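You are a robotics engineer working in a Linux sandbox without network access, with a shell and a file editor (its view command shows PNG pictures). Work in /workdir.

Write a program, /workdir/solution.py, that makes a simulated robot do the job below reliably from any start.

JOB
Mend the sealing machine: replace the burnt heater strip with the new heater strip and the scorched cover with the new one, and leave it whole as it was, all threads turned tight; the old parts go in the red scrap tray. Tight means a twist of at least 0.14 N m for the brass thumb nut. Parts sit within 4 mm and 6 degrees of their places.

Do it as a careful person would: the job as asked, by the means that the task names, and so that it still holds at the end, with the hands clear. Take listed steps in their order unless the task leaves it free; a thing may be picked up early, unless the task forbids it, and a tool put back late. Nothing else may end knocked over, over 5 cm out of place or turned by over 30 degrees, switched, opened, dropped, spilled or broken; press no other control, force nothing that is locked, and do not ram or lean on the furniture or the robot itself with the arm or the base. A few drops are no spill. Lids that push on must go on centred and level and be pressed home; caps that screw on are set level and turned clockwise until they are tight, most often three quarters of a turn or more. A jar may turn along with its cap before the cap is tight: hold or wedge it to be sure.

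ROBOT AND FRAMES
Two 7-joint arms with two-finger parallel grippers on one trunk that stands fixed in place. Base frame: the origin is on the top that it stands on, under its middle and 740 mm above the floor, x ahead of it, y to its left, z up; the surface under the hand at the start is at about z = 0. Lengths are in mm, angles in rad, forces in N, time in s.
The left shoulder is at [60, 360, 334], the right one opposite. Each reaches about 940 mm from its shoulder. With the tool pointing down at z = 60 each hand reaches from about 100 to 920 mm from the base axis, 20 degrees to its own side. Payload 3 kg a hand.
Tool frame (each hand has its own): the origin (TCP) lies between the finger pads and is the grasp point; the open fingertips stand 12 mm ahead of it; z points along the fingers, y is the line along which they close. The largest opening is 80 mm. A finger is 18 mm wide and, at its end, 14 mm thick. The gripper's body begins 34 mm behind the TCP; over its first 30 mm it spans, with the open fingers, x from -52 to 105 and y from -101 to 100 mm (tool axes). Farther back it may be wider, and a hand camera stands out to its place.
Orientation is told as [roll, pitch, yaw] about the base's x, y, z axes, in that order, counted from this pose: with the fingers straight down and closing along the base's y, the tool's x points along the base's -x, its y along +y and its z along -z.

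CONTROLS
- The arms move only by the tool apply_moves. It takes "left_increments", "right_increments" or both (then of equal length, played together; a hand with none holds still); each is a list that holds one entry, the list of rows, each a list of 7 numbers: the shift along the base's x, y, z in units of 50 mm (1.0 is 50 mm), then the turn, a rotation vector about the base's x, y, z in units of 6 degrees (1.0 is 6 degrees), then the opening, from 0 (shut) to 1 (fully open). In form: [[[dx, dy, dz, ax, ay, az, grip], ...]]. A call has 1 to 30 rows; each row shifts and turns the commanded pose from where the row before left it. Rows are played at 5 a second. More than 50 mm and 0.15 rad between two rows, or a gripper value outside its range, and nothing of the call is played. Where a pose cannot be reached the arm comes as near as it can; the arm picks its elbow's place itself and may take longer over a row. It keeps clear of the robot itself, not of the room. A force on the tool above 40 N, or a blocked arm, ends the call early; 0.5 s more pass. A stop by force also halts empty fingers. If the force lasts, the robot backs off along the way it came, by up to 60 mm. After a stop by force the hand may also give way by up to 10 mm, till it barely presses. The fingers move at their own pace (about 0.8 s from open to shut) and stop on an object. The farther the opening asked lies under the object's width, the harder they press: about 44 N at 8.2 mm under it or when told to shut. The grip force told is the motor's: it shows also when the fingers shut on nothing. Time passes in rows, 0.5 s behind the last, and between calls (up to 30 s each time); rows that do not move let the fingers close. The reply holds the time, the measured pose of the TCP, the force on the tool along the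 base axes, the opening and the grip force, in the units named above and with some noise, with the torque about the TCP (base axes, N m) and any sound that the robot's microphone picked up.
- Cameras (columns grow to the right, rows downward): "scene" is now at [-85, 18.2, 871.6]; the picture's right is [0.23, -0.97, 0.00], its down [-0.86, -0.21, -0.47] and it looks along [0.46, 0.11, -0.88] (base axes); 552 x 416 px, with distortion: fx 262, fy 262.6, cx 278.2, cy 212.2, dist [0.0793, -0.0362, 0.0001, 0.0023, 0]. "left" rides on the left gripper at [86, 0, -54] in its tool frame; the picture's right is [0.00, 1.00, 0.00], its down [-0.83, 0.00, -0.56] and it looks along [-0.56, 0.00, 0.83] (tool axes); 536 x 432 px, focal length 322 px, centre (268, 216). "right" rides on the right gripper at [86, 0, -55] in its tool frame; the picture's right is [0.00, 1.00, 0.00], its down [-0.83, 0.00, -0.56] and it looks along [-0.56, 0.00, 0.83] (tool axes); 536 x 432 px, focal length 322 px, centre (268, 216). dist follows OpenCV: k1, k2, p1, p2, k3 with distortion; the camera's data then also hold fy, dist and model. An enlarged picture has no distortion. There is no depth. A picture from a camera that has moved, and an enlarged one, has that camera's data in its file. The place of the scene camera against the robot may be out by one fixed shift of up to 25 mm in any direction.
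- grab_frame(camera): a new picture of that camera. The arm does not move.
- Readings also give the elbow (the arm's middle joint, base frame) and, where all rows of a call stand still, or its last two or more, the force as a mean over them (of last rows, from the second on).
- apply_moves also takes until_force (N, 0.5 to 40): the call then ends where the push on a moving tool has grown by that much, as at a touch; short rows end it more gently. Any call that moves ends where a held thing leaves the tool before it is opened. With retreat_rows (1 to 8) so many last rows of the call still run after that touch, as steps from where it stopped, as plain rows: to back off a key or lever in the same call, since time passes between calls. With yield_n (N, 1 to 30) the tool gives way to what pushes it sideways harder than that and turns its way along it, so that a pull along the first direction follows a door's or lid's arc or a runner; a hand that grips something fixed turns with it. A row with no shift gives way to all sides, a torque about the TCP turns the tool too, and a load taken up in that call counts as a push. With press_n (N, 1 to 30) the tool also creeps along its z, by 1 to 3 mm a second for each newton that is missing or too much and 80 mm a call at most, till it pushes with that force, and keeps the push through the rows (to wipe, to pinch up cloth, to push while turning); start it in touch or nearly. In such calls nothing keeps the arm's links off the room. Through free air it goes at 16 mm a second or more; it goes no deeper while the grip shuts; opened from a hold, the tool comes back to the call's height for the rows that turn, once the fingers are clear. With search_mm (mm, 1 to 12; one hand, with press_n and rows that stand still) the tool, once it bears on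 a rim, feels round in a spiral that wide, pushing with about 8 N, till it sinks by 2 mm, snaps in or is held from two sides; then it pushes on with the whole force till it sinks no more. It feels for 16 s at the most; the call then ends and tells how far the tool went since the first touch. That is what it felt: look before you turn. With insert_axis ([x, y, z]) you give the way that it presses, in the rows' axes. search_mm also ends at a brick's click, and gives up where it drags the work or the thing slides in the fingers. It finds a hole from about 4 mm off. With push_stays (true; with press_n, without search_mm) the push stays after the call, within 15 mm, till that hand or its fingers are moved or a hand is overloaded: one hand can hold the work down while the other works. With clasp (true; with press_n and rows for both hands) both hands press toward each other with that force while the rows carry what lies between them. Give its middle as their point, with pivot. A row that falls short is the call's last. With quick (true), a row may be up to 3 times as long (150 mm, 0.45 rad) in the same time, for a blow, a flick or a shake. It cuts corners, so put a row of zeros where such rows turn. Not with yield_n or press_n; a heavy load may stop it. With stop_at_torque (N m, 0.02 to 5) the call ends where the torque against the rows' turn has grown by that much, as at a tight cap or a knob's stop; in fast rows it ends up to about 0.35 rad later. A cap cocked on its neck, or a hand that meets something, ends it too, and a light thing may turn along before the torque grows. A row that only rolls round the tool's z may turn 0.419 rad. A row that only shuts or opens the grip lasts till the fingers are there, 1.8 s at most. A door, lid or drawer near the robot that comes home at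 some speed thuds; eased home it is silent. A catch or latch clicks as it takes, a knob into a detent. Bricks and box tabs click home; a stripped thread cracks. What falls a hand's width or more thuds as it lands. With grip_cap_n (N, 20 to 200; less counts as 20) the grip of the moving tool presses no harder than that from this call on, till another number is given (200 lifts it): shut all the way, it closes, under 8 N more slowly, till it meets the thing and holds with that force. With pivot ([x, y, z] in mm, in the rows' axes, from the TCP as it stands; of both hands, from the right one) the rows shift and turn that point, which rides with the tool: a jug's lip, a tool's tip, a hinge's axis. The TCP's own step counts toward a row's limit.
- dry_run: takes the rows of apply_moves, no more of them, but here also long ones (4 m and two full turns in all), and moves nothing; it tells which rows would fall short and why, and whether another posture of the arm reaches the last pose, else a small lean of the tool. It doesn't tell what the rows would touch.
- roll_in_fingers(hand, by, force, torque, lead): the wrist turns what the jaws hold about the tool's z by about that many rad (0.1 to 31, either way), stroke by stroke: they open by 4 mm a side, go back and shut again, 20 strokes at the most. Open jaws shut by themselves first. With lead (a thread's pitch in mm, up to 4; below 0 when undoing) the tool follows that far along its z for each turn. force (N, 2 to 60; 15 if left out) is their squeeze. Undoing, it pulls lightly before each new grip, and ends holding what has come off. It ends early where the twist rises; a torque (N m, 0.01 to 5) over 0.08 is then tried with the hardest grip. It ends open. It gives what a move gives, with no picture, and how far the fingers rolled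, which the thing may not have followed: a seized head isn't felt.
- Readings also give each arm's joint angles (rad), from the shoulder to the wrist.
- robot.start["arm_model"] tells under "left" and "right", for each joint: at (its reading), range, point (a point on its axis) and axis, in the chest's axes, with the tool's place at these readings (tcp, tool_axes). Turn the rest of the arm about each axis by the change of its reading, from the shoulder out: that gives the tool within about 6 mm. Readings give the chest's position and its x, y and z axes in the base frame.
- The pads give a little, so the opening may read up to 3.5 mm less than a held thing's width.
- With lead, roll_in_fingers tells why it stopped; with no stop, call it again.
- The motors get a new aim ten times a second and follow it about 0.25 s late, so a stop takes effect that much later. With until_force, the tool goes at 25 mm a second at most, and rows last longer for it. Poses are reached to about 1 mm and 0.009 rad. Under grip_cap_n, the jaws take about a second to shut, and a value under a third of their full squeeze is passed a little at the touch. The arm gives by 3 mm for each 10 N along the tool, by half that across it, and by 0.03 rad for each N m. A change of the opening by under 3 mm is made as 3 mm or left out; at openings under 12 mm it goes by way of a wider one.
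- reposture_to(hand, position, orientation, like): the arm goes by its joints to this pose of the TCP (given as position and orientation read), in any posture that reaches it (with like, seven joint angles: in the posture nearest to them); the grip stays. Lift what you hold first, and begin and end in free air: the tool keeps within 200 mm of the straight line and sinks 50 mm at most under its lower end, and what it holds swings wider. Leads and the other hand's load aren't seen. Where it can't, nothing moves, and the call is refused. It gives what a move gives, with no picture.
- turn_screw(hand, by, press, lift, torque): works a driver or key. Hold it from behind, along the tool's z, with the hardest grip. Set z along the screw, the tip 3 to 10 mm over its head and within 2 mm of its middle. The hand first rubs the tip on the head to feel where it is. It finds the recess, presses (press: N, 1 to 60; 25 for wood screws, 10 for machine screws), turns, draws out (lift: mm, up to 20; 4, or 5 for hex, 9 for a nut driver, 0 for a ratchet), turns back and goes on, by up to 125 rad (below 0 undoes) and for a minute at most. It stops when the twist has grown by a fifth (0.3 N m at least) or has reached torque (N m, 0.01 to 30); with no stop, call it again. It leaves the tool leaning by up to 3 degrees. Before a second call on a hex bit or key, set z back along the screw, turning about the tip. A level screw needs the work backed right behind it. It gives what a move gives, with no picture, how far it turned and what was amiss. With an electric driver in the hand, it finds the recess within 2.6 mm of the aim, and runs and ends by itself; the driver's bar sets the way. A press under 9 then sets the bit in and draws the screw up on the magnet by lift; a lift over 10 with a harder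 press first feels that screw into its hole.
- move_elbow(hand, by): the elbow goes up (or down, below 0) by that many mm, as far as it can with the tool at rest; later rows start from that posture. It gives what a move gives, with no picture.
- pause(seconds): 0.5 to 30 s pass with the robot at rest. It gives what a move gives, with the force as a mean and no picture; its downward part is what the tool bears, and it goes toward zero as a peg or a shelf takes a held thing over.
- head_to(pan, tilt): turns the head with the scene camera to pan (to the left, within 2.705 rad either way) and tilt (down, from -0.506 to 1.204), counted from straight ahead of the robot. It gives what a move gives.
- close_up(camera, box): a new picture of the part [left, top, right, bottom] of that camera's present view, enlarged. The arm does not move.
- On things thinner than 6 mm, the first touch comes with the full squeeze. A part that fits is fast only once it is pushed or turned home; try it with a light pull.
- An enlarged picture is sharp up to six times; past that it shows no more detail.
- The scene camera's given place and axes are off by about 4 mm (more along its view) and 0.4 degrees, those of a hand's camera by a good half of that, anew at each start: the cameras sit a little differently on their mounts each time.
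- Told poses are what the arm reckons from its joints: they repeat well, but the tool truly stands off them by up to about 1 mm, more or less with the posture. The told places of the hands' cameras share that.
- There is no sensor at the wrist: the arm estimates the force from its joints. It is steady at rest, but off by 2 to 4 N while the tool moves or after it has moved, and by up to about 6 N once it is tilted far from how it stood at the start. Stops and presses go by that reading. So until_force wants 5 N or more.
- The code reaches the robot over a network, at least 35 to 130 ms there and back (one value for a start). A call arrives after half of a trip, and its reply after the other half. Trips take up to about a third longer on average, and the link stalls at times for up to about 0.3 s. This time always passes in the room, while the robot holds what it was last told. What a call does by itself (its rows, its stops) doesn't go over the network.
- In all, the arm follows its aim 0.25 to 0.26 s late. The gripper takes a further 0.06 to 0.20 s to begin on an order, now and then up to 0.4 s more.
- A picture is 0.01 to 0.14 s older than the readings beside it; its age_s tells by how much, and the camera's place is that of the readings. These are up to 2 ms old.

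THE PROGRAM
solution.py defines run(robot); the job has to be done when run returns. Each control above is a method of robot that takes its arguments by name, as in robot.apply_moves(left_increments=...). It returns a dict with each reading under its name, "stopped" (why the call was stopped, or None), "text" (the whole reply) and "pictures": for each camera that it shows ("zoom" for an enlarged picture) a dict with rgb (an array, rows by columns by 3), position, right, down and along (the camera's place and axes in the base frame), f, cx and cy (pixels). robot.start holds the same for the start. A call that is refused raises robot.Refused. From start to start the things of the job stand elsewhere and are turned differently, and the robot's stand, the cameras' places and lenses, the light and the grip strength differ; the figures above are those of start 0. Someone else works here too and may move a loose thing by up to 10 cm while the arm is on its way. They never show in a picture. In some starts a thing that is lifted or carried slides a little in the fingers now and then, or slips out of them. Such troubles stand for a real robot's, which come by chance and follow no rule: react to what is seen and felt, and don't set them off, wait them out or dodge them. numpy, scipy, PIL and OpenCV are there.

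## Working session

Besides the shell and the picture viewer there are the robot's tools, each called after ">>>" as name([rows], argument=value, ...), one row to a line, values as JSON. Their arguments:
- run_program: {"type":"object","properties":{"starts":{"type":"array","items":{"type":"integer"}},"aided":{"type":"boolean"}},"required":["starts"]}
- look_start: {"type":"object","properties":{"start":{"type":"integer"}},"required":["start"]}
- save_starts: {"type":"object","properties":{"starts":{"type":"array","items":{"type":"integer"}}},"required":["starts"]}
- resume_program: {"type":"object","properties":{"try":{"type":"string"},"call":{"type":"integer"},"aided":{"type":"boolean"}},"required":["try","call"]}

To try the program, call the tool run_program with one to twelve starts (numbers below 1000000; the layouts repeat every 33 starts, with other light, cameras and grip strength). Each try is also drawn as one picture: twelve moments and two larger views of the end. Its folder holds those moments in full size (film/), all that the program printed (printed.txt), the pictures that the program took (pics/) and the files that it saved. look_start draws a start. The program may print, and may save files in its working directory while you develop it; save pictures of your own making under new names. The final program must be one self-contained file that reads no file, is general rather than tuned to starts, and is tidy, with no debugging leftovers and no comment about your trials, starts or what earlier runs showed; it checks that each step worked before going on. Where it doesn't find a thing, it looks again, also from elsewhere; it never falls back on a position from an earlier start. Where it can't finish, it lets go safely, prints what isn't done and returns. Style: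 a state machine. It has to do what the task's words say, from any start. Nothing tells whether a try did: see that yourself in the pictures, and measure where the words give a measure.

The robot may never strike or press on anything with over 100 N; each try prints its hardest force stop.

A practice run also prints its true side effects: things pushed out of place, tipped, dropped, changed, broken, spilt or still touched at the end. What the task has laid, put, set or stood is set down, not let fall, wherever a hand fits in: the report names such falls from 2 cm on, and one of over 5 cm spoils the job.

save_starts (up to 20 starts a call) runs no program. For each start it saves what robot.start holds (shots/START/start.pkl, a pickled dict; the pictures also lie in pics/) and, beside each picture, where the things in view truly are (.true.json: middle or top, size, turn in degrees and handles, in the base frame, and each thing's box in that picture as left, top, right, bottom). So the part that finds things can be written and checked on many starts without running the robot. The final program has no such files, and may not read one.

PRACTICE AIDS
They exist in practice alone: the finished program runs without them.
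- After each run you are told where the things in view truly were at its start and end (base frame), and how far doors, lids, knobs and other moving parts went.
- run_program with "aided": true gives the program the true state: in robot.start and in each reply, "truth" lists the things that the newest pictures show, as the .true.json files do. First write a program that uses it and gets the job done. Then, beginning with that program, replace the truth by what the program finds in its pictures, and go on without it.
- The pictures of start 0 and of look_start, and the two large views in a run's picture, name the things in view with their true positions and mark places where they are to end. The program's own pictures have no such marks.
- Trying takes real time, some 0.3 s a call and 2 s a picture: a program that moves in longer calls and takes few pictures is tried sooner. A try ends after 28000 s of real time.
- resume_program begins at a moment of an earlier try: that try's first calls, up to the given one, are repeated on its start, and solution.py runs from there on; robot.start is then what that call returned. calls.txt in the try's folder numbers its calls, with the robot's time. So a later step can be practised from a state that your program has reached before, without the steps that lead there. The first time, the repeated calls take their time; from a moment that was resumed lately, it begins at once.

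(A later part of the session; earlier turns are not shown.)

View /tmp/m.png

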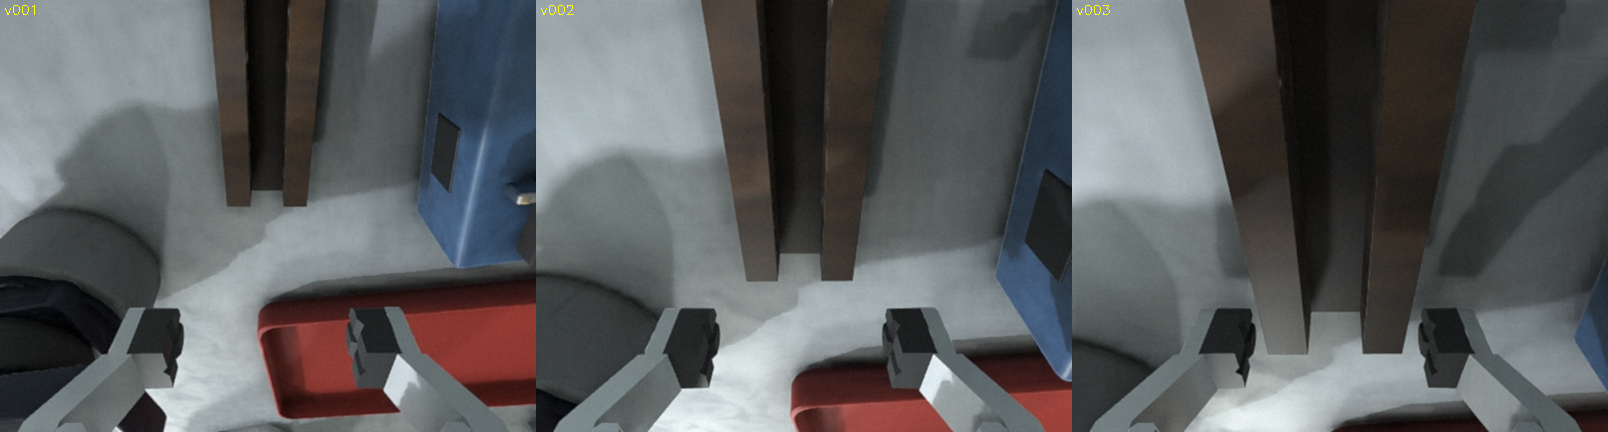

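>>> resume_program(try="035_start15", call=137, aided=true)

```text
start 15: the program ran to its end; ended at 402 s after 58 calls; force stops 0; side effects: none; picture: runs/039_start15/film.png
truly, at the start (base frame, mm): bar sealer middle [280.0, 153.0, 44.0], turned -92.0 degrees; new heater strip middle [314.0, 451.0, 21.0], turned -4.0 degrees; new cover middle [319.0, 513.0, 15.0], turned -4.0 degrees; clip frame middle [255.0, 154.0, 66.0], turned -92.0 degrees; brass thumb nut middle [258.0, 282.0, 74.0], turned -92.0 degrees; brass thumb nut middle [251.0, 26.0, 74.0], turned -92.0 degrees; burnt heater strip middle [255.0, 154.0, 65.0], turned -92.0 degrees; scorched cover middle [255.0, 154.0, 61.0], turned -92.0 degrees; red scrap tray top [254.0, -141.0, 6.0], turned -94.0 degrees; sealer leaflet middle [543.0, 157.0, 133.0], turned -87.0 degrees; bar sealer arm middle [377.0, 150.0, 122.0], turned to 135.0 degrees (shut 0.0, open 135.0); spares tray middle [317.0, 487.0, 9.0], turned -94.0 degrees
truly, at the end (base frame, mm): bar sealer middle [280.0, 153.0, 44.0], turned -92.0 degrees; new heater strip middle [314.0, 451.0, 21.0], turned -4.0 degrees; new cover middle [319.0, 513.0, 15.0], turned -4.0 degrees; clip frame middle [459.0, -316.0, 12.0], turned -180.0 degrees; brass thumb nut middle [251.0, 26.0, 74.0], turned -92.0 degrees; burnt heater strip middle [255.0, 154.0, 65.0], turned -92.0 degrees; scorched cover middle [255.0, 154.0, 61.0], turned 88.0 degrees; red scrap tray top [254.0, -141.0, 6.0], turned -94.0 degrees; bar sealer arm middle [377.0, 150.0, 122.0], turned to 135.0 degrees (shut 0.0, open 135.0); sealer leaflet middle [543.0, 157.0, 133.0], turned -87.0 degrees; red scrap tray middle [254.0, -141.0,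 12.0], turned -94.0 degrees; spares tray middle [317.0, 487.0, 9.0], turned -94.0 degrees
truly, parts that move: bar sealer arm turns from 0 (shut) to 135 (open) degrees: 135 at the start, 135 to 135 on the way, 135 at the end
The sealer is mended.
t 402.2
```

>>> run_program(starts=[1,3,5,8,9,14,18,19,22,26,30,32], aided=true)

```text
start 1: the program ran to its end; ended at 1003 s after 504 calls; force stops 0; side effects: none; picture: runs/040_start1/film.png
truly, at the start (base frame, mm): bar sealer middle [286.0, 125.0, 44.0], turned -90.0 degrees; new heater strip middle [331.0, 453.0, 21.0], turned 5.0 degrees; new cover middle [325.0, 515.0, 15.0], turned 5.0 degrees; clip frame middle [261.0, 125.0, 66.0], turned -90.0 degrees; brass thumb nut middle [262.0, 253.0, 74.0], turned -90.0 degrees; brass thumb nut middle [260.0, -3.0, 74.0], turned -90.0 degrees; burnt heater strip middle [261.0, 125.0, 65.0], turned -90.0 degrees; scorched cover middle [261.0, 125.0, 61.0], turned -90.0 degrees; red scrap tray top [294.0, -122.0, 6.0], turned -90.0 degrees; bar sealer arm middle [383.0, 124.0, 122.0], turned to 135.0 degrees (shut 0.0, open 135.0); sealer leaflet middle [572.0, 156.0, 133.0], turned -90.0 degrees; spares tray middle [327.0, 489.0, 9.0], turned -85.0 degrees; red scrap tray middle [294.0, -122.0, 12.0], turned -90.0 degrees
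truly, at the end (base frame, mm): bar sealer middle [285.0, 125.0, 44.0], turned -90.0 degrees; new heater strip middle [260.0, 126.0, 65.0], turned -90.0 degrees; new cover middle [325.0, 515.0, 15.0], turned 5.0 degrees; clip frame middle [459.0, -285.0, 12.0], turned -180.0 degrees; brass thumb nut middle [261.0, 253.0, 74.0], turned 17.0 degrees; brass thumb nut middle [369.0, -2.0, 10.0], turned 46.0 degrees; burnt heater strip middle [296.0, -153.0, 9.0], turned 180.0 degrees; scorched cover middle [353.0, -97.0, 15.0], turned 180.0 degrees; red scrap tray top [294.0, -122.0, 6.0], turned -90.0 degrees; red scrap tray middle [294.0, -122.0, 12.0], turned -90.0 degrees; bar sealer arm middle [382.0, 124.0, 122.0], turned to 135.0 degrees (shut 0.0, open 135.0); sealer leaflet middle [572.0, 156.0, 133.0], turned -90.0 degrees
truly, parts that move: bar sealer arm turns from 0 (shut) to 135 (open) degrees: 135 at the start, 135 to 135 on the way, 135 at the end
old_strip_out: the burnt strip has left the fingers.
new_strip_on: the new strip has left the fingers.
new_strip_on: the new strip does not lie on its seat.
left_nut_on: the left nut has left the fingers.
right_nut_on: the right nut has left the fingers.
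right_nut_on: no hand can get at the right nut.
right_nut_on: no hand can get at the right nut.
right_nut_on: no hand can get at the right nut.
right_nut_on: no hand can get at the right nut.
     ~^^^^^^^^^^^^^^^
  File "solution.py", line 1296, in dislodge
    raise Setback(f"no hand can get at the {part.name}")
<run_path>.Setback: no hand can get at the right nut

During handling of the above exception, another exception occurred:

Traceback (most recent call last):
  File "solution.py", line 1949, in run
    try: job.work()
         ~~~~~~~~^^
  File "solution.py", line 1847, in work
    print(f"{self.state}: {trouble}.")
    ~~~~~^^^^^^^^^^^^^^^^^^^^^^^^^^^^^
  File "solution.py", line 1988, in print
    if _msgs[a[0]] == 4 and 'Error' not in a[0]: raise SystemError('repeats')
                                                 ^^^^^^^^^^^^^^^^^^^^^^^^^^^^
SystemError: repeats

t 1002.5

start 3: the program ran to its end; ended at 833 s after 410 calls; force stops 0; side effects: none; picture: runs/040_start3/film.png
truly, at the start (base frame, mm): bar sealer middle [236.0, 151.0, 44.0], turned -87.0 degrees; new heater strip middle [295.0, 435.0, 21.0], turned -6.0 degrees; new cover middle [302.0, 496.0, 15.0], turned -6.0 degrees; clip frame middle [212.0, 149.0, 66.0], turned -87.0 degrees; brass thumb nut middle [204.0, 277.0, 74.0], turned -87.0 degrees; brass thumb nut middle [219.0, 21.0, 74.0], turned -87.0 degrees; burnt heater strip middle [212.0, 149.0, 65.0], turned -87.0 degrees; scorched cover middle [212.0, 149.0, 61.0], turned -87.0 degrees; red scrap tray top [372.0, -163.0, 6.0], turned -95.0 degrees; sealer leaflet middle [519.0, 156.0, 133.0], turned -90.0 degrees; spares tray middle [299.0, 471.0, 9.0], turned -96.0 degrees; bar sealer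 arm middle [333.0, 156.0, 122.0], turned to 135.0 degrees (shut 0.0, open 135.0)
truly, at the end (base frame, mm): bar sealer middle [236.0, 150.0, 44.0], turned -87.0 degrees; new heater strip middle [332.0, 276.0, 7.0], turned -56.0 degrees; new cover middle [302.0, 496.0, 15.0], turned -6.0 degrees; clip frame middle [461.0, -344.0, 12.0], turned 180.0 degrees; brass thumb nut middle [257.0, 67.0, 59.0], turned -44.0 degrees; brass thumb nut middle [275.0, 23.0, 59.0], turned 128.0 degrees; burnt heater strip middle [373.0, -193.0, 9.0], turned 176.0 degrees; scorched cover middle [377.0, -136.0, 15.0], turned 175.0 degrees; red scrap tray top [372.0, -163.0, 6.0], turned -95.0 degrees; red scrap tray middle [372.0, -163.0, 12.0], turned -95.0 degrees; sealer leaflet middle [519.0, 156.0, 133.0], turned -90.0 degrees
truly, parts that move: bar sealer arm turns from 0 (shut) to 135 (open) degrees: 135 at the start, 135 to 135 on the way, 135 at the end
right_nut_off: the right nut has left the fingers.
left_nut_off: the left nut has left the fingers.
old_strip_out: the burnt strip has left the fingers.
new_strip_on: the new strip has left the fingers.
new_strip_on: no hand can get at the new strip.
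new_strip_on: no hand can get at the new strip.
new_strip_on: no hand can get at the new strip.
new_strip_on: no hand can get at the new strip.
     ~^^^^^^^^^^^^^^^
  File "solution.py", line 1296, in dislodge
    raise Setback(f"no hand can get at the {part.name}")
<run_path>.Setback: no hand can get at the new strip

During handling of the above exception, another exception occurred:

Traceback (most recent call last):
  File "solution.py", line 1949, in run
    try: job.work()
         ~~~~~~~~^^
  File "solution.py", line 1847, in work
    print(f"{self.state}: {trouble}.")
    ~~~~~^^^^^^^^^^^^^^^^^^^^^^^^^^^^^
  File "solution.py", line 1988, in print
    if _msgs[a[0]] == 4 and 'Error' not in a[0]: raise SystemError('repeats')
                                                 ^^^^^^^^^^^^^^^^^^^^^^^^^^^^
SystemError: repeats

t 833.3

start 5: the program ran to its end; ended at 639 s after 270 calls; force stops 0; side effects: none; picture: runs/040_start5/film.png
truly, at the start (base frame, mm): bar sealer middle [228.0, 122.0, 44.0], turned -93.0 degrees; new heater strip middle [281.0, 413.0, 21.0], turned 0.0 degrees; new cover middle [282.0, 475.0, 15.0], turned 0.0 degrees; clip frame middle [203.0, 123.0, 66.0], turned -93.0 degrees; brass thumb nut middle [210.0, 251.0, 74.0], turned -93.0 degrees; brass thumb nut middle [196.0, -5.0, 74.0], turned -93.0 degrees; burnt heater strip middle [203.0, 123.0, 65.0], turned -93.0 degrees; scorched cover middle [203.0, 123.0, 61.0], turned -93.0 degrees; red scrap tray top [225.0, -146.0, 6.0], turned -92.0 degrees; sealer leaflet middle [500.0, 152.0, 133.0], turned -90.0 degrees; bar sealer arm middle [325.0, 116.0, 122.0], turned to 135.0 degrees (shut 0.0, open 135.0); spares tray middle [282.0, 449.0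, 9.0], turned -90.0 degrees
truly, at the end (base frame, mm): bar sealer middle [228.0, 122.0, 44.0], turned -93.0 degrees; new heater strip middle [281.0, 413.0, 21.0], turned 0.0 degrees; new cover middle [282.0, 475.0, 15.0], turned 0.0 degrees; clip frame middle [459.0, -315.0, 12.0], turned 180.0 degrees; brass thumb nut middle [210.0, 251.0, 74.0], turned -93.0 degrees; burnt heater strip middle [203.0, 123.0, 65.0], turned -93.0 degrees; scorched cover middle [76.0, 60.0, 9.0], turned -99.0 degrees; bar sealer arm middle [325.0, 116.0, 122.0], turned to 135.0 degrees (shut 0.0, open 135.0); red scrap tray middle [225.0, -146.0, 12.0], turned -92.0 degrees; sealer leaflet middle [500.0, 152.0, 133.0], turned -90.0 degrees; spares tray middle [282.0, 449.0, 9.0], turned -90.0 degrees
truly, parts that move: bar sealer arm turns from 0 (shut) to 135 (open) degrees: 135 at the start, 135 to 135 on the way, 135 at the end
old_cover_out: the scorched cover has left the fingers.
old_cover_out: the scorched cover is not felt where it was seen.
retrieve: the right hand was stopped on its way.
old_cover_out: the scorched cover is not felt where it was seen.
old_cover_out: the scorched cover is not felt where it was seen.
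old_cover_out: the scorched cover is not felt where it was seen.
^^
  File "solution.py", line 1291, in dislodge
    raise Lost(part, self.at[part], "is not felt where it was seen")
<run_path>.Lost: the scorched cover is not felt where it was seen

During handling of the above exception, another exception occurred:

Traceback (most recent call last):
  File "solution.py", line 1949, in run
    try: job.work()
         ~~~~~~~~^^
  File "solution.py", line 1844, in work
    print(f"{self.state}: {loss}.")
    ~~~~~^^^^^^^^^^^^^^^^^^^^^^^^^^
  File "solution.py", line 1988, in print
    if _msgs[a[0]] == 4 and 'Error' not in a[0]: raise SystemError('repeats')
                                                 ^^^^^^^^^^^^^^^^^^^^^^^^^^^^
SystemError: repeats

t 639.2

start 8: the program ran to its end; ended at 1942 s after 879 calls; force stops 0; side effects: none; picture: runs/040_start8/film.png
truly, at the start (base frame, mm): bar sealer middle [284.0, 113.0, 44.0], turned -94.0 degrees; new heater strip middle [288.0, 461.0, 21.0], turned 12.0 degrees; new cover middle [275.0, 522.0, 15.0], turned 12.0 degrees; clip frame middle [259.0, 115.0, 66.0], turned -94.0 degrees; brass thumb nut middle [267.0, 243.0, 74.0], turned -94.0 degrees; brass thumb nut middle [251.0, -13.0, 74.0], turned -94.0 degrees; burnt heater strip middle [259.0, 115.0, 65.0], turned -94.0 degrees; scorched cover middle [259.0, 115.0, 61.0], turned -94.0 degrees; red scrap tray top [253.0, -160.0, 6.0], turned -101.0 degrees; bar sealer arm middle [380.0, 107.0, 122.0], turned to 135.0 degrees (shut 0.0, open 135.0); spares tray middle [280.0, 496.0, 9.0], turned -78.0 degrees; sealer leaflet middle [578.0, 159.0, 133.0], turned -89.0 degrees
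truly, at the end (base frame, mm): bar sealer middle [283.0, 113.0, 44.0], turned -94.0 degrees; new heater strip middle [258.0, 115.0, 64.0], turned -94.0 degrees; new cover middle [259.0, 115.0, 61.0], turned 86.0 degrees; clip frame middle [258.0, 115.0, 66.0], turned 86.0 degrees; brass thumb nut middle [267.0, 242.0, 74.0], turned -138.0 degrees; brass thumb nut middle [250.0, -13.0, 74.0], turned -88.0 degrees; burnt heater strip middle [248.0, -191.0, 9.0], turned 169.0 degrees; scorched cover middle [286.0, -148.0, 15.0], turned 169.0 degrees; red scrap tray top [253.0, -160.0, 6.0], turned -101.0 degrees; red scrap tray middle [253.0, -160.0, 12.0], turned -101.0 degrees; bar sealer arm middle [380.0, 106.0, 122.0], turned to 135.0 degrees (shut 0.0, open 135.0); sealer leaflet middle [578.0, 159.0, 133.0], turned -89.0 degrees
truly, parts that move: bar sealer arm turns from 0 (shut) to 135 (open) degrees: 135 at the start, 135 to 135 on the way, 135 at the end
left_nut_off: the left nut has left the fingers.
old_strip_out: the burnt strip has left the fingers.
new_strip_on: the new strip has left the fingers.
new_strip_on: the new strip has been dragged out.
left_nut_on: the left nut has left the fingers.
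right_nut_on: the right nut has left the fingers.
right_nut_on: the right nut has been tipped over.
new_cover_on: the new cover has left the fingers.
new_cover_on: the new cover has been dragged out.
frame_on: the clip frame has left the fingers.
The sealer is mended.
t 1941.8

start 9: the program ran to its end; ended at 1648 s after 866 calls; force stops 0; side effects: none; picture: runs/040_start9/film.png
truly, at the start (base frame, mm): bar sealer middle [270.0, 158.0, 44.0], turned -90.0 degrees; new heater strip middle [265.0, 436.0, 21.0], turned -3.0 degrees; new cover middle [269.0, 498.0, 15.0], turned -3.0 degrees; clip frame middle [245.0, 158.0, 66.0], turned -90.0 degrees; brass thumb nut middle [245.0, 286.0, 74.0], turned -90.0 degrees; brass thumb nut middle [245.0, 30.0, 74.0], turned -90.0 degrees; burnt heater strip middle [245.0, 158.0, 65.0], turned -90.0 degrees; scorched cover middle [245.0, 158.0, 61.0], turned -90.0 degrees; red scrap tray top [239.0, -97.0, 6.0], turned -86.0 degrees; sealer leaflet middle [571.0, 151.0, 133.0], turned -91.0 degrees; bar sealer arm middle [367.0, 158.0, 122.0], turned to 135.0 degrees (shut 0.0, open 135.0); spares tray middle [267.0, 472.0, 9.0], turned -93.0 degrees; red scrap tray middle [239.0, -97.0, 12.0], turned -86.0 degrees
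truly, at the end (base frame, mm): bar sealer middle [270.0, 158.0, 44.0], turned -90.0 degrees; new heater strip middle [245.0, 158.0, 64.0], turned -91.0 degrees; new cover middle [246.0, 158.0, 61.0], turned 90.0 degrees; clip frame middle [245.0, 158.0, 66.0], turned 90.0 degrees; brass thumb nut middle [245.0, 286.0, 74.0], turned 7.0 degrees; brass thumb nut middle [244.0, 30.0, 74.0], turned -113.0 degrees; burnt heater strip middle [241.0, -128.0, 9.0], turned -176.0 degrees; scorched cover middle [173.0, -79.0, 15.0], turned -175.0 degrees; red scrap tray top [239.0, -97.0, 6.0], turned -86.0 degrees; red scrap tray middle [239.0, -97.0, 12.0], turned -86.0 degrees; bar sealer arm middle [367.0, 158.0, 122.0], turned to 135.0 degrees (shut 0.0, open 135.0); sealer leaflet middle [571.0, 151.0, 133.0], turned -91.0 degrees
truly, parts that move: bar sealer arm turns from 0 (shut) to 135 (open) degrees: 135 at the start, 135 to 135 on the way, 135 at the end
new_strip_on: the new strip has left the fingers.
left_nut_on: the left nut has left the fingers.
left_nut_on: the left nut has left the fingers.
right_nut_on: the right nut has left the fingers.
new_cover_on: the new cover has left the fingers.
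new_cover_on: the new cover has been dragged out.
new_cover_on: the new cover does not lie on its seat.
frame_on: the clip frame has left the fingers.
frame_on: the clip frame does not lie on its seat.
The sealer is mended.
t 1647.9

start 14: the program ran to its end; ended at 1223 s after 617 calls; force stops 0; side effects: none; picture: runs/040_start14/film.png
truly, at the start (base frame, mm): bar sealer middle [274.0, 140.0, 44.0], turned -91.0 degrees; new heater strip middle [326.0, 426.0, 21.0], turned 0.0 degrees; new cover middle [268.0, 482.0, 15.0], turned -176.0 degrees; clip frame middle [249.0, 140.0, 66.0], turned -91.0 degrees; brass thumb nut middle [251.0, 268.0, 74.0], turned -91.0 degrees; brass thumb nut middle [247.0, 12.0, 74.0], turned -91.0 degrees; burnt heater strip middle [249.0, 140.0, 65.0], turned -91.0 degrees; scorched cover middle [249.0, 140.0, 61.0], turned -91.0 degrees; red scrap tray top [248.0, -145.0, 6.0], turned -102.0 degrees; sealer leaflet middle [547.0, 156.0, 133.0], turned -93.0 degrees; bar sealer arm middle [371.0, 138.0, 122.0], turned to 135.0 degrees (shut 0.0, open 135.0); spares tray middle [326.0, 462.0, 9.0], turned -90.0 degrees
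truly, at the end (base frame, mm): bar sealer middle [273.0, 140.0, 44.0], turned -91.0 degrees; new heater strip middle [248.0, 141.0, 64.0], turned -92.0 degrees; new cover middle [247.0, 141.0, 61.0], turned -91.0 degrees; clip frame middle [248.0, 140.0, 66.0], turned -91.0 degrees; brass thumb nut middle [251.0, 268.0, 74.0], turned -3.0 degrees; brass thumb nut middle [245.0, 12.0, 74.0], turned -112.0 degrees; burnt heater strip middle [238.0, -174.0, 9.0], turned 168.0 degrees; scorched cover middle [252.0, -119.0, 15.0], turned 168.0 degrees; red scrap tray top [248.0, -145.0, 6.0], turned -102.0 degrees; red scrap tray middle [248.0, -145.0, 12.0], turned -102.0 degrees; sealer leaflet middle [547.0, 156.0, 133.0], turned -93.0 degrees; bar sealer arm middle [370.0, 138.0, 122.0], turned to 135.0 degrees (shut 0.0, open 135.0)
truly, parts that move: bar sealer arm turns from 0 (shut) to 135 (open) degrees: 135 at the start, 135 to 135 on the way, 135 at the end
left_nut_on: the left nut has left the fingers.
right_nut_on: the right nut has left the fingers.
new_cover_on: the new cover has left the fingers.
frame_on: the clip frame has left the fingers.
The sealer is mended.
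t 1222.5

start 18: the program ran to its end; ended at 1047 s after 487 calls; force stops 0; side effects: none; picture: runs/040_start18/film.png
truly, at the start (base frame, mm): bar sealer middle [282.0, 97.0, 44.0], turned -88.0 degrees; new heater strip middle [318.0, 410.0, 21.0], turned 3.0 degrees; new cover middle [314.0, 472.0, 15.0], turned 3.0 degrees; clip frame middle [257.0, 96.0, 66.0], turned -88.0 degrees; brass thumb nut middle [253.0, 224.0, 74.0], turned -88.0 degrees; brass thumb nut middle [261.0, -32.0, 74.0], turned -88.0 degrees; burnt heater strip middle [257.0, 96.0, 65.0], turned -88.0 degrees; scorched cover middle [257.0, 96.0, 61.0], turned -88.0 degrees; red scrap tray top [247.0, -181.0, 6.0], turned -82.0 degrees; sealer leaflet middle [562.0, 105.0, 133.0], turned -86.0 degrees; bar sealer arm middle [379.0, 99.0, 122.0], turned to 135.0 degrees (shut 0.0, open 135.0); spares tray middle [316.0, 446.0, 9.0], turned -87.0 degrees
truly, at the end (base frame, mm): bar sealer middle [282.0, 97.0, 44.0], turned -88.0 degrees; new heater strip middle [257.0, 96.0, 65.0], turned 92.0 degrees; new cover middle [314.0, 472.0, 15.0], turned 3.0 degrees; clip frame middle [460.0, -330.0, 12.0], turned -180.0 degrees; brass thumb nut middle [276.0, -113.0, 13.0], turned -81.0 degrees; brass thumb nut middle [318.0, -33.0, 59.0], turned -22.0 degrees; burnt heater strip middle [257.0, -201.0, 9.0], turned -167.0 degrees; scorched cover middle [220.0, -161.0, 15.0], turned -172.0 degrees; red scrap tray top [251.0, -178.0, 6.0], turned -82.0 degrees; red scrap tray middle [251.0, -178.0, 12.0], turned -82.0 degrees; bar sealer arm middle [379.0, 99.0, 122.0], turned to 135.0 degrees (shut 0.0, open 135.0)
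truly, parts that move: bar sealer arm turns from 0 (shut) to 135 (open) degrees: 135 at the start, 135 to 135 on the way, 135 at the end
right_nut_off: the right nut has left the fingers.
left_nut_off: the left nut has left the fingers.
old_strip_out: the burnt strip has left the fingers.
new_strip_on: the new strip has left the fingers.
new_strip_on: the new strip has been dragged out.
new_strip_on: the new strip does not lie on its seat.
left_nut_on: the left nut has left the fingers.
left_nut_on: no hand can get at the left nut.
left_nut_on: no hand can get at the left nut.
left_nut_on: no hand can get at the left nut.
left_nut_on: no hand can get at the left nut.
      ~^^^^^^^^^^^^^^^
  File "solution.py", line 1296, in dislodge
    raise Setback(f"no hand can get at the {part.name}")
<run_path>.Setback: no hand can get at the left nut

During handling of the above exception, another exception occurred:

Traceback (most recent call last):
  File "solution.py", line 1949, in run
    try: job.work()
         ~~~~~~~~^^
  File "solution.py", line 1847, in work
    print(f"{self.state}: {trouble}.")
    ~~~~~^^^^^^^^^^^^^^^^^^^^^^^^^^^^^
  File "solution.py", line 1988, in print
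    if _msgs[a[0]] == 4 and 'Error' not in a[0]: raise SystemError('repeats')
                                                 ^^^^^^^^^^^^^^^^^^^^^^^^^^^^
SystemError: repeats

t 1046.5

start 19: the program ran to its end; ended at 426 s after 186 calls; force stops 2, the hardest at 40 N; side effects: old cover was dropped, not set down; picture: runs/040_start19/film.png
truly, at the start (base frame, mm): bar sealer middle [270.0, 158.0, 44.0], turned -90.0 degrees; new heater strip middle [283.0, 470.0, 21.0], turned 4.0 degrees; new cover middle [320.0, 519.0, 15.0], turned -172.0 degrees; clip frame middle [245.0, 158.0, 66.0], turned -90.0 degrees; brass thumb nut middle [245.0, 286.0, 74.0], turned -90.0 degrees; brass thumb nut middle [245.0, 30.0, 74.0], turned -90.0 degrees; burnt heater strip middle [245.0, 158.0, 65.0], turned -90.0 degrees; scorched cover middle [245.0, 158.0, 61.0], turned -90.0 degrees; red scrap tray top [284.0, -161.0, 6.0], turned -92.0 degrees; sealer leaflet middle [560.0, 158.0, 133.0], turned -90.0 degrees; bar sealer arm middle [367.0, 158.0, 122.0], turned to 135.0 degrees (shut 0.0, open 135.0); spares tray middle [280.0, 506.0, 9.0], turned -86.0 degrees; red scrap tray middle [284.0, -161.0, 12.0], turned -92.0 degrees
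truly, at the end (base frame, mm): bar sealer middle [267.0, 157.0, 44.0], turned -91.0 degrees; new heater strip middle [283.0, 470.0, 21.0], turned 4.0 degrees; new cover middle [320.0, 519.0, 15.0], turned -172.0 degrees; clip frame middle [461.0, -331.0, 12.0], turned -180.0 degrees; brass thumb nut middle [245.0, 286.0, 74.0], turned -91.0 degrees; brass thumb nut middle [239.0, 30.0, 74.0], turned -91.0 degrees; burnt heater strip middle [242.0, 158.0, 65.0], turned -91.0 degrees; scorched cover middle [280.0, -7.0, 14.0], turned 179.0 degrees; red scrap tray top [284.0, -161.0, 6.0], turned -92.0 degrees; red scrap tray middle [284.0, -161.0, 12.0], turned -92.0 degrees; bar sealer arm middle [364.0, 155.0, 122.0], turned to 135.0 degrees (shut 0.0, open 135.0); sealer leaflet middle [560.0, 158.0, 133.0], turned -90.0 degrees
truly, parts that move: bar sealer arm turns from 0 (shut) to 135 (open) degrees: 135 at the start, 135 to 135 on the way, 135 at the end
old_cover_out: the scorched cover has left the fingers.
old_cover_out: the scorched cover has been dragged out.
old_cover_out: the scorched cover has been dragged out.
old_cover_out: the scorched cover is not felt where it was seen.
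old_cover_out: no hand can get at the scorched cover.
old_cover_out: no hand can get at the scorched cover.
old_cover_out: no hand can get at the scorched cover.
old_cover_out: no hand can get at the scorched cover.
~^^^^^^^^^^^^^^^
  File "solution.py", line 1296, in dislodge
    raise Setback(f"no hand can get at the {part.name}")
<run_path>.Setback: no hand can get at the scorched cover

During handling of the above exception, another exception occurred:

Traceback (most recent call last):
  File "solution.py", line 1949, in run
    try: job.work()
         ~~~~~~~~^^
  File "solution.py", line 1847, in work
    print(f"{self.state}: {trouble}.")
    ~~~~~^^^^^^^^^^^^^^^^^^^^^^^^^^^^^
  File "solution.py", line 1988, in print
    if _msgs[a[0]] == 4 and 'Error' not in a[0]: raise SystemError('repeats')
                                                 ^^^^^^^^^^^^^^^^^^^^^^^^^^^^
SystemError: repeats

t 426.3

start 22: the program ran to its end; ended at 1497 s after 762 calls; force stops 0; side effects: none; picture: runs/040_start22/film.png
truly, at the start (base frame, mm): bar sealer middle [287.0, 156.0, 44.0], turned -91.0 degrees; new heater strip middle [306.0, 438.0, 21.0], turned -7.0 degrees; new cover middle [313.0, 499.0, 15.0], turned -7.0 degrees; clip frame middle [262.0, 157.0, 66.0], turned -91.0 degrees; brass thumb nut middle [263.0, 285.0, 74.0], turned -91.0 degrees; brass thumb nut middle [261.0, 29.0, 74.0], turned -91.0 degrees; burnt heater strip middle [262.0, 157.0, 65.0], turned -91.0 degrees; scorched cover middle [262.0, 157.0, 61.0], turned -91.0 degrees; red scrap tray top [256.0, -141.0, 6.0], turned -108.0 degrees; sealer leaflet middle [560.0, 158.0, 133.0], turned -90.0 degrees; bar sealer arm middle [384.0, 156.0, 122.0],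 turned to 135.0 degrees (shut 0.0, open 135.0); spares tray middle [310.0, 474.0, 9.0], turned -97.0 degrees
truly, at the end (base frame, mm): bar sealer middle [287.0, 156.0, 44.0], turned -91.0 degrees; new heater strip middle [181.0, 300.0, 42.0], turned -22.0 degrees; new cover middle [313.0, 499.0, 15.0], turned -7.0 degrees; clip frame middle [462.0, -360.0, 12.0], turned -180.0 degrees; brass thumb nut middle [302.0, 73.0, 59.0], turned 31.0 degrees; brass thumb nut middle [317.0, 26.0, 59.0], turned 114.0 degrees; burnt heater strip middle [249.0, -171.0, 9.0], turned 162.0 degrees; scorched cover middle [264.0, -117.0, 15.0], turned 162.0 degrees; red scrap tray top [256.0, -141.0, 6.0], turned -108.0 degrees; bar sealer arm middle [384.0, 155.0, 122.0], turned to 135.0 degrees (shut 0.0, open 135.0); spares tray middle [310.0, 474.0, 9.0], turned -97.0 degrees; sealer leaflet middle [560.0, 158.0, 133.0], turned -90.0 degrees; red scrap tray middle [256.0, -141.0, 12.0], turned -108.0 degrees
truly, parts that move: bar sealer arm turns from 0 (shut) to 135 (open) degrees: 135 at the start, 135 to 135 on the way, 135 at the end
right_nut_off: the right nut has left the fingers.
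left_nut_off: the left nut has left the fingers.
old_strip_out: the burnt strip has left the fingers.
new_strip_on: the new strip has left the fingers.
new_strip_on: the new strip does not come free.
new_strip_on: the new strip has left the fingers.
new_strip_on: the new strip does not come free.
new_strip_on: the new strip is not caught by the fingers.
new_strip_on: the new strip does not come free.
new_strip_on: the new strip is not caught by the fingers.
new_strip_on: the new strip is not caught by the fingers.
new_strip_on: the new strip is not seen where it was left.
new_strip_on: the new strip is not caught by the fingers.
~^^^^^^^^^^^^
  File "solution.py", line 1337, in lift
    raise Lost(part, self.at[part], "is not caught by the fingers")
<run_path>.Lost: the new strip is not caught by the fingers

During handling of the above exception, another exception occurred:

Traceback (most recent call last):
  File "solution.py", line 1949, in run
    try: job.work()
         ~~~~~~~~^^
  File "solution.py", line 1844, in work
    print(f"{self.state}: {loss}.")
    ~~~~~^^^^^^^^^^^^^^^^^^^^^^^^^^
  File "solution.py", line 1988, in print
    if _msgs[a[0]] == 4 and 'Error' not in a[0]: raise SystemError('repeats')
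                                                 ^^^^^^^^^^^^^^^^^^^^^^^^^^^^
SystemError: repeats

t 1497.1

start 26: the program ran to its end; ended at 2398 s after 1012 calls; force stops 0; side effects: none; picture: runs/040_start26/film.png
truly, at the start (base frame, mm): bar sealer middle [286.0, 122.0, 44.0], turned -91.0 degrees; new heater strip middle [290.0, 450.0, 21.0], turned -10.0 degrees; new cover middle [301.0, 511.0, 15.0], turned -10.0 degrees; clip frame middle [261.0, 122.0, 66.0], turned -91.0 degrees; brass thumb nut middle [263.0, 250.0, 74.0], turned -91.0 degrees; brass thumb nut middle [258.0, -6.0, 74.0], turned -91.0 degrees; burnt heater strip middle [261.0, 122.0, 65.0], turned -91.0 degrees; scorched cover middle [261.0, 122.0, 61.0], turned -91.0 degrees; red scrap tray top [238.0, -159.0, 6.0], turned -90.0 degrees; sealer leaflet middle [560.0, 158.0, 133.0], turned -90.0 degrees; bar sealer arm middle [383.0, 120.0, 122.0], turned to 135.0 degrees (shut 0.0, open 135.0); spares tray middle [296.0, 485.0, 9.0], turned -100.0 degrees
truly, at the end (base frame, mm): bar sealer middle [285.0, 121.0, 44.0], turned -91.0 degrees; new heater strip middle [260.0, 123.0, 64.0], turned 89.0 degrees; new cover middle [259.0, 122.0, 61.0], turned 89.0 degrees; clip frame middle [260.0, 122.0, 66.0], turned -91.0 degrees; brass thumb nut middle [263.0, 250.0, 74.0], turned -27.0 degrees; brass thumb nut middle [257.0, -6.0, 74.0], turned -62.0 degrees; burnt heater strip middle [239.0, -188.0, 9.0], turned 0.0 degrees; scorched cover middle [238.0, -132.0, 15.0], turned 180.0 degrees; red scrap tray top [238.0, -159.0, 6.0], turned -90.0 degrees; red scrap tray middle [238.0, -159.0, 12.0], turned -90.0 degrees; bar sealer arm middle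 [382.0, 119.0, 122.0], turned to 135.0 degrees (shut 0.0, open 135.0); sealer leaflet middle [560.0, 158.0, 133.0], turned -90.0 degrees
truly, parts that move: bar sealer arm turns from 0 (shut) to 135 (open) degrees: 135 at the start, 135 to 135 on the way, 135 at the end
right_nut_off: the right nut has left the fingers.
left_nut_off: the left nut has left the fingers.
left_nut_off: the left nut is not felt where it was seen.
left_nut_off: the left nut has been dragged out.
left_nut_off: the left nut has been dragged out.
left_nut_off: the left nut has been tipped over.
old_strip_out: the burnt strip has left the fingers.
old_strip_out: the burnt strip is not seen where it was left.
retrieve: the burnt strip is nowhere to be seen.
new_strip_on: the new strip has left the fingers.
new_strip_on: the new strip has been dragged out.
left_nut_on: the left nut has been tipped over.
left_nut_on: the left nut has left the fingers.
right_nut_on: the right nut has left the fingers.
new_cover_on: the new cover has left the fingers.
frame_on: the clip frame has left the fingers.
The sealer is mended.
t 2398.2

start 30: the program ran to its end; ended at 1426 s after 780 calls; force stops 0; side effects: none; picture: runs/040_start30/film.png
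truly, at the start (base frame, mm): bar sealer middle [229.0, 156.0, 44.0], turned -89.0 degrees; new heater strip middle [272.0, 458.0, 21.0], turned 5.0 degrees; new cover middle [267.0, 520.0, 15.0], turned 5.0 degrees; clip frame middle [204.0, 156.0, 66.0], turned -89.0 degrees; brass thumb nut middle [201.0, 284.0, 74.0], turned -89.0 degrees; brass thumb nut middle [207.0, 28.0, 74.0], turned -89.0 degrees; burnt heater strip middle [204.0, 156.0, 65.0], turned -89.0 degrees; scorched cover middle [204.0, 156.0, 61.0], turned -89.0 degrees; red scrap tray top [203.0, -136.0, 6.0], turned -95.0 degrees; sealer leaflet middle [487.0, 155.0, 133.0], turned -92.0 degrees; bar sealer arm middle [326.0, 159.0, 122.0], turned to 135.0 degrees (shut 0.0, open 135.0); spares tray middle [269.0, 494.0, 9.0], turned -85.0 degrees
truly, at the end (base frame, mm): bar sealer middle [229.0, 157.0, 44.0], turned -89.0 degrees; new heater strip middle [274.0, 356.0, 3.0], turned -13.0 degrees; new cover middle [267.0, 520.0, 15.0], turned 5.0 degrees; clip frame middle [460.0, -316.0, 12.0], turned -180.0 degrees; brass thumb nut middle [146.0, 142.0, 7.0], turned -4.0 degrees; brass thumb nut middle [264.0, 28.0, 59.0], turned -158.0 degrees; burnt heater strip middle [198.0, -166.0, 9.0], turned 175.0 degrees; scorched cover middle [205.0, -111.0, 15.0], turned 175.0 degrees; red scrap tray top [204.0, -138.0, 6.0], turned -95.0 degrees; red scrap tray middle [204.0, -138.0, 12.0], turned -95.0 degrees; sealer leaflet middle [493.0, 156.0, 133.0], turned -93.0 degrees
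truly, parts that move: bar sealer arm turns from 0 (shut) to 135 (open) degrees: 135 at the start, 135 to 135 on the way, 135 at the end
right_nut_off: the right nut has left the fingers.
left_nut_off: the left nut has left the fingers.
old_strip_out: the burnt strip has left the fingers.
new_strip_on: the new strip has left the fingers.
new_strip_on: the new strip has been tipped over.
new_strip_on: the new strip has left the fingers.
new_strip_on: the new strip has been dragged out.
new_strip_on: the right hand was stopped on its way.
new_strip_on: the right hand was stopped on its way.
new_strip_on: the new strip is not seen where it was left.
new_strip_on: the new strip has been dragged out.
new_strip_on: the new strip has been dragged out.
new_strip_on: no hand can get at the new strip.
Not done: new strip on, left nut on, left nut tight, right nut on, right nut tight, new cover on, frame on, frame home, inspect, hands clear
t 1426.0

start 32: the program ran to its end; ended at 1537 s after 753 calls; force stops 0; side effects: none; picture: runs/040_start32/film.png
truly, at the start (base frame, mm): bar sealer middle [220.0, 58.0, 44.0], turned -90.0 degrees; new cover middle [282.0, 422.0, 15.0], turned 2.0 degrees; clip frame middle [195.0, 58.0, 66.0], turned -90.0 degrees; scorched cover middle [195.0, 58.0, 61.0], turned -90.0 degrees; red scrap tray top [299.0, -262.0, 6.0], turned -85.0 degrees; sealer leaflet middle [529.0, 58.0, 133.0], turned -89.0 degrees; bar sealer arm middle [317.0, 58.0, 122.0], turned to 135.0 degrees (shut 0.0, open 135.0); spares tray middle [283.0, 396.0, 9.0], turned -88.0 degrees
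truly, at the end (base frame, mm): bar sealer middle [219.0, 57.0, 44.0], turned -90.0 degrees; new heater strip middle [194.0, 57.0, 64.0], turned 90.0 degrees; new cover middle [267.0, 289.0, 9.0], turned 1.0 degrees; clip frame middle [460.0, -421.0, 12.0], turned 180.0 degrees; brass thumb nut middle [194.0, -71.0, 74.0], turned 48.0 degrees; burnt heater strip middle [302.0, -292.0, 9.0], turned -175.0 degrees; scorched cover middle [302.0, -240.0, 15.0], turned -175.0 degrees; red scrap tray top [304.0, -266.0, 6.0], turned -85.0 degrees; spares tray middle [283.0, 396.0, 9.0], turned -88.0 degrees; bar sealer arm middle [316.0, 56.0, 122.0], turned to 135.0 degrees (shut 0.0, open 135.0); sealer leaflet middle [529.0, 58.0, 133.0], turned -89.0 degrees
truly, parts that move: bar sealer arm turns from 0 (shut) to 135 (open) degrees: 135 at the start, 135 to 135 on the way, 135 at the end
old_strip_out: the burnt strip has left the fingers.
new_strip_on: the new strip has left the fingers.
new_strip_on: the new strip has left the fingers.
left_nut_on: the left nut has left the fingers.
right_nut_on: the right nut has left the fingers.
new_cover_on: the new cover has left the fingers.
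new_cover_on: the new cover has been dragged out.
new_cover_on: the new cover has been dragged out.
new_cover_on: the new cover has been dragged out.
new_cover_on: the new cover has been dragged out.
^^^^^^^^^
  File "solution.py", line 1295, in dislodge
    raise Lost(part, moves[-1] @ self.at.pop(part), "has been dragged out")
<run_path>.Lost: the new cover has been dragged out

During handling of the above exception, another exception occurred:

Traceback (most recent call last):
  File "solution.py", line 1949, in run
    try: job.work()
         ~~~~~~~~^^
  File "solution.py", line 1844, in work
    print(f"{self.state}: {loss}.")
    ~~~~~^^^^^^^^^^^^^^^^^^^^^^^^^^
  File "solution.py", line 1988, in print
    if _msgs[a[0]] == 4 and 'Error' not in a[0]: raise SystemError('repeats')
                                                 ^^^^^^^^^^^^^^^^^^^^^^^^^^^^
SystemError: repeats

t 1536.8
```

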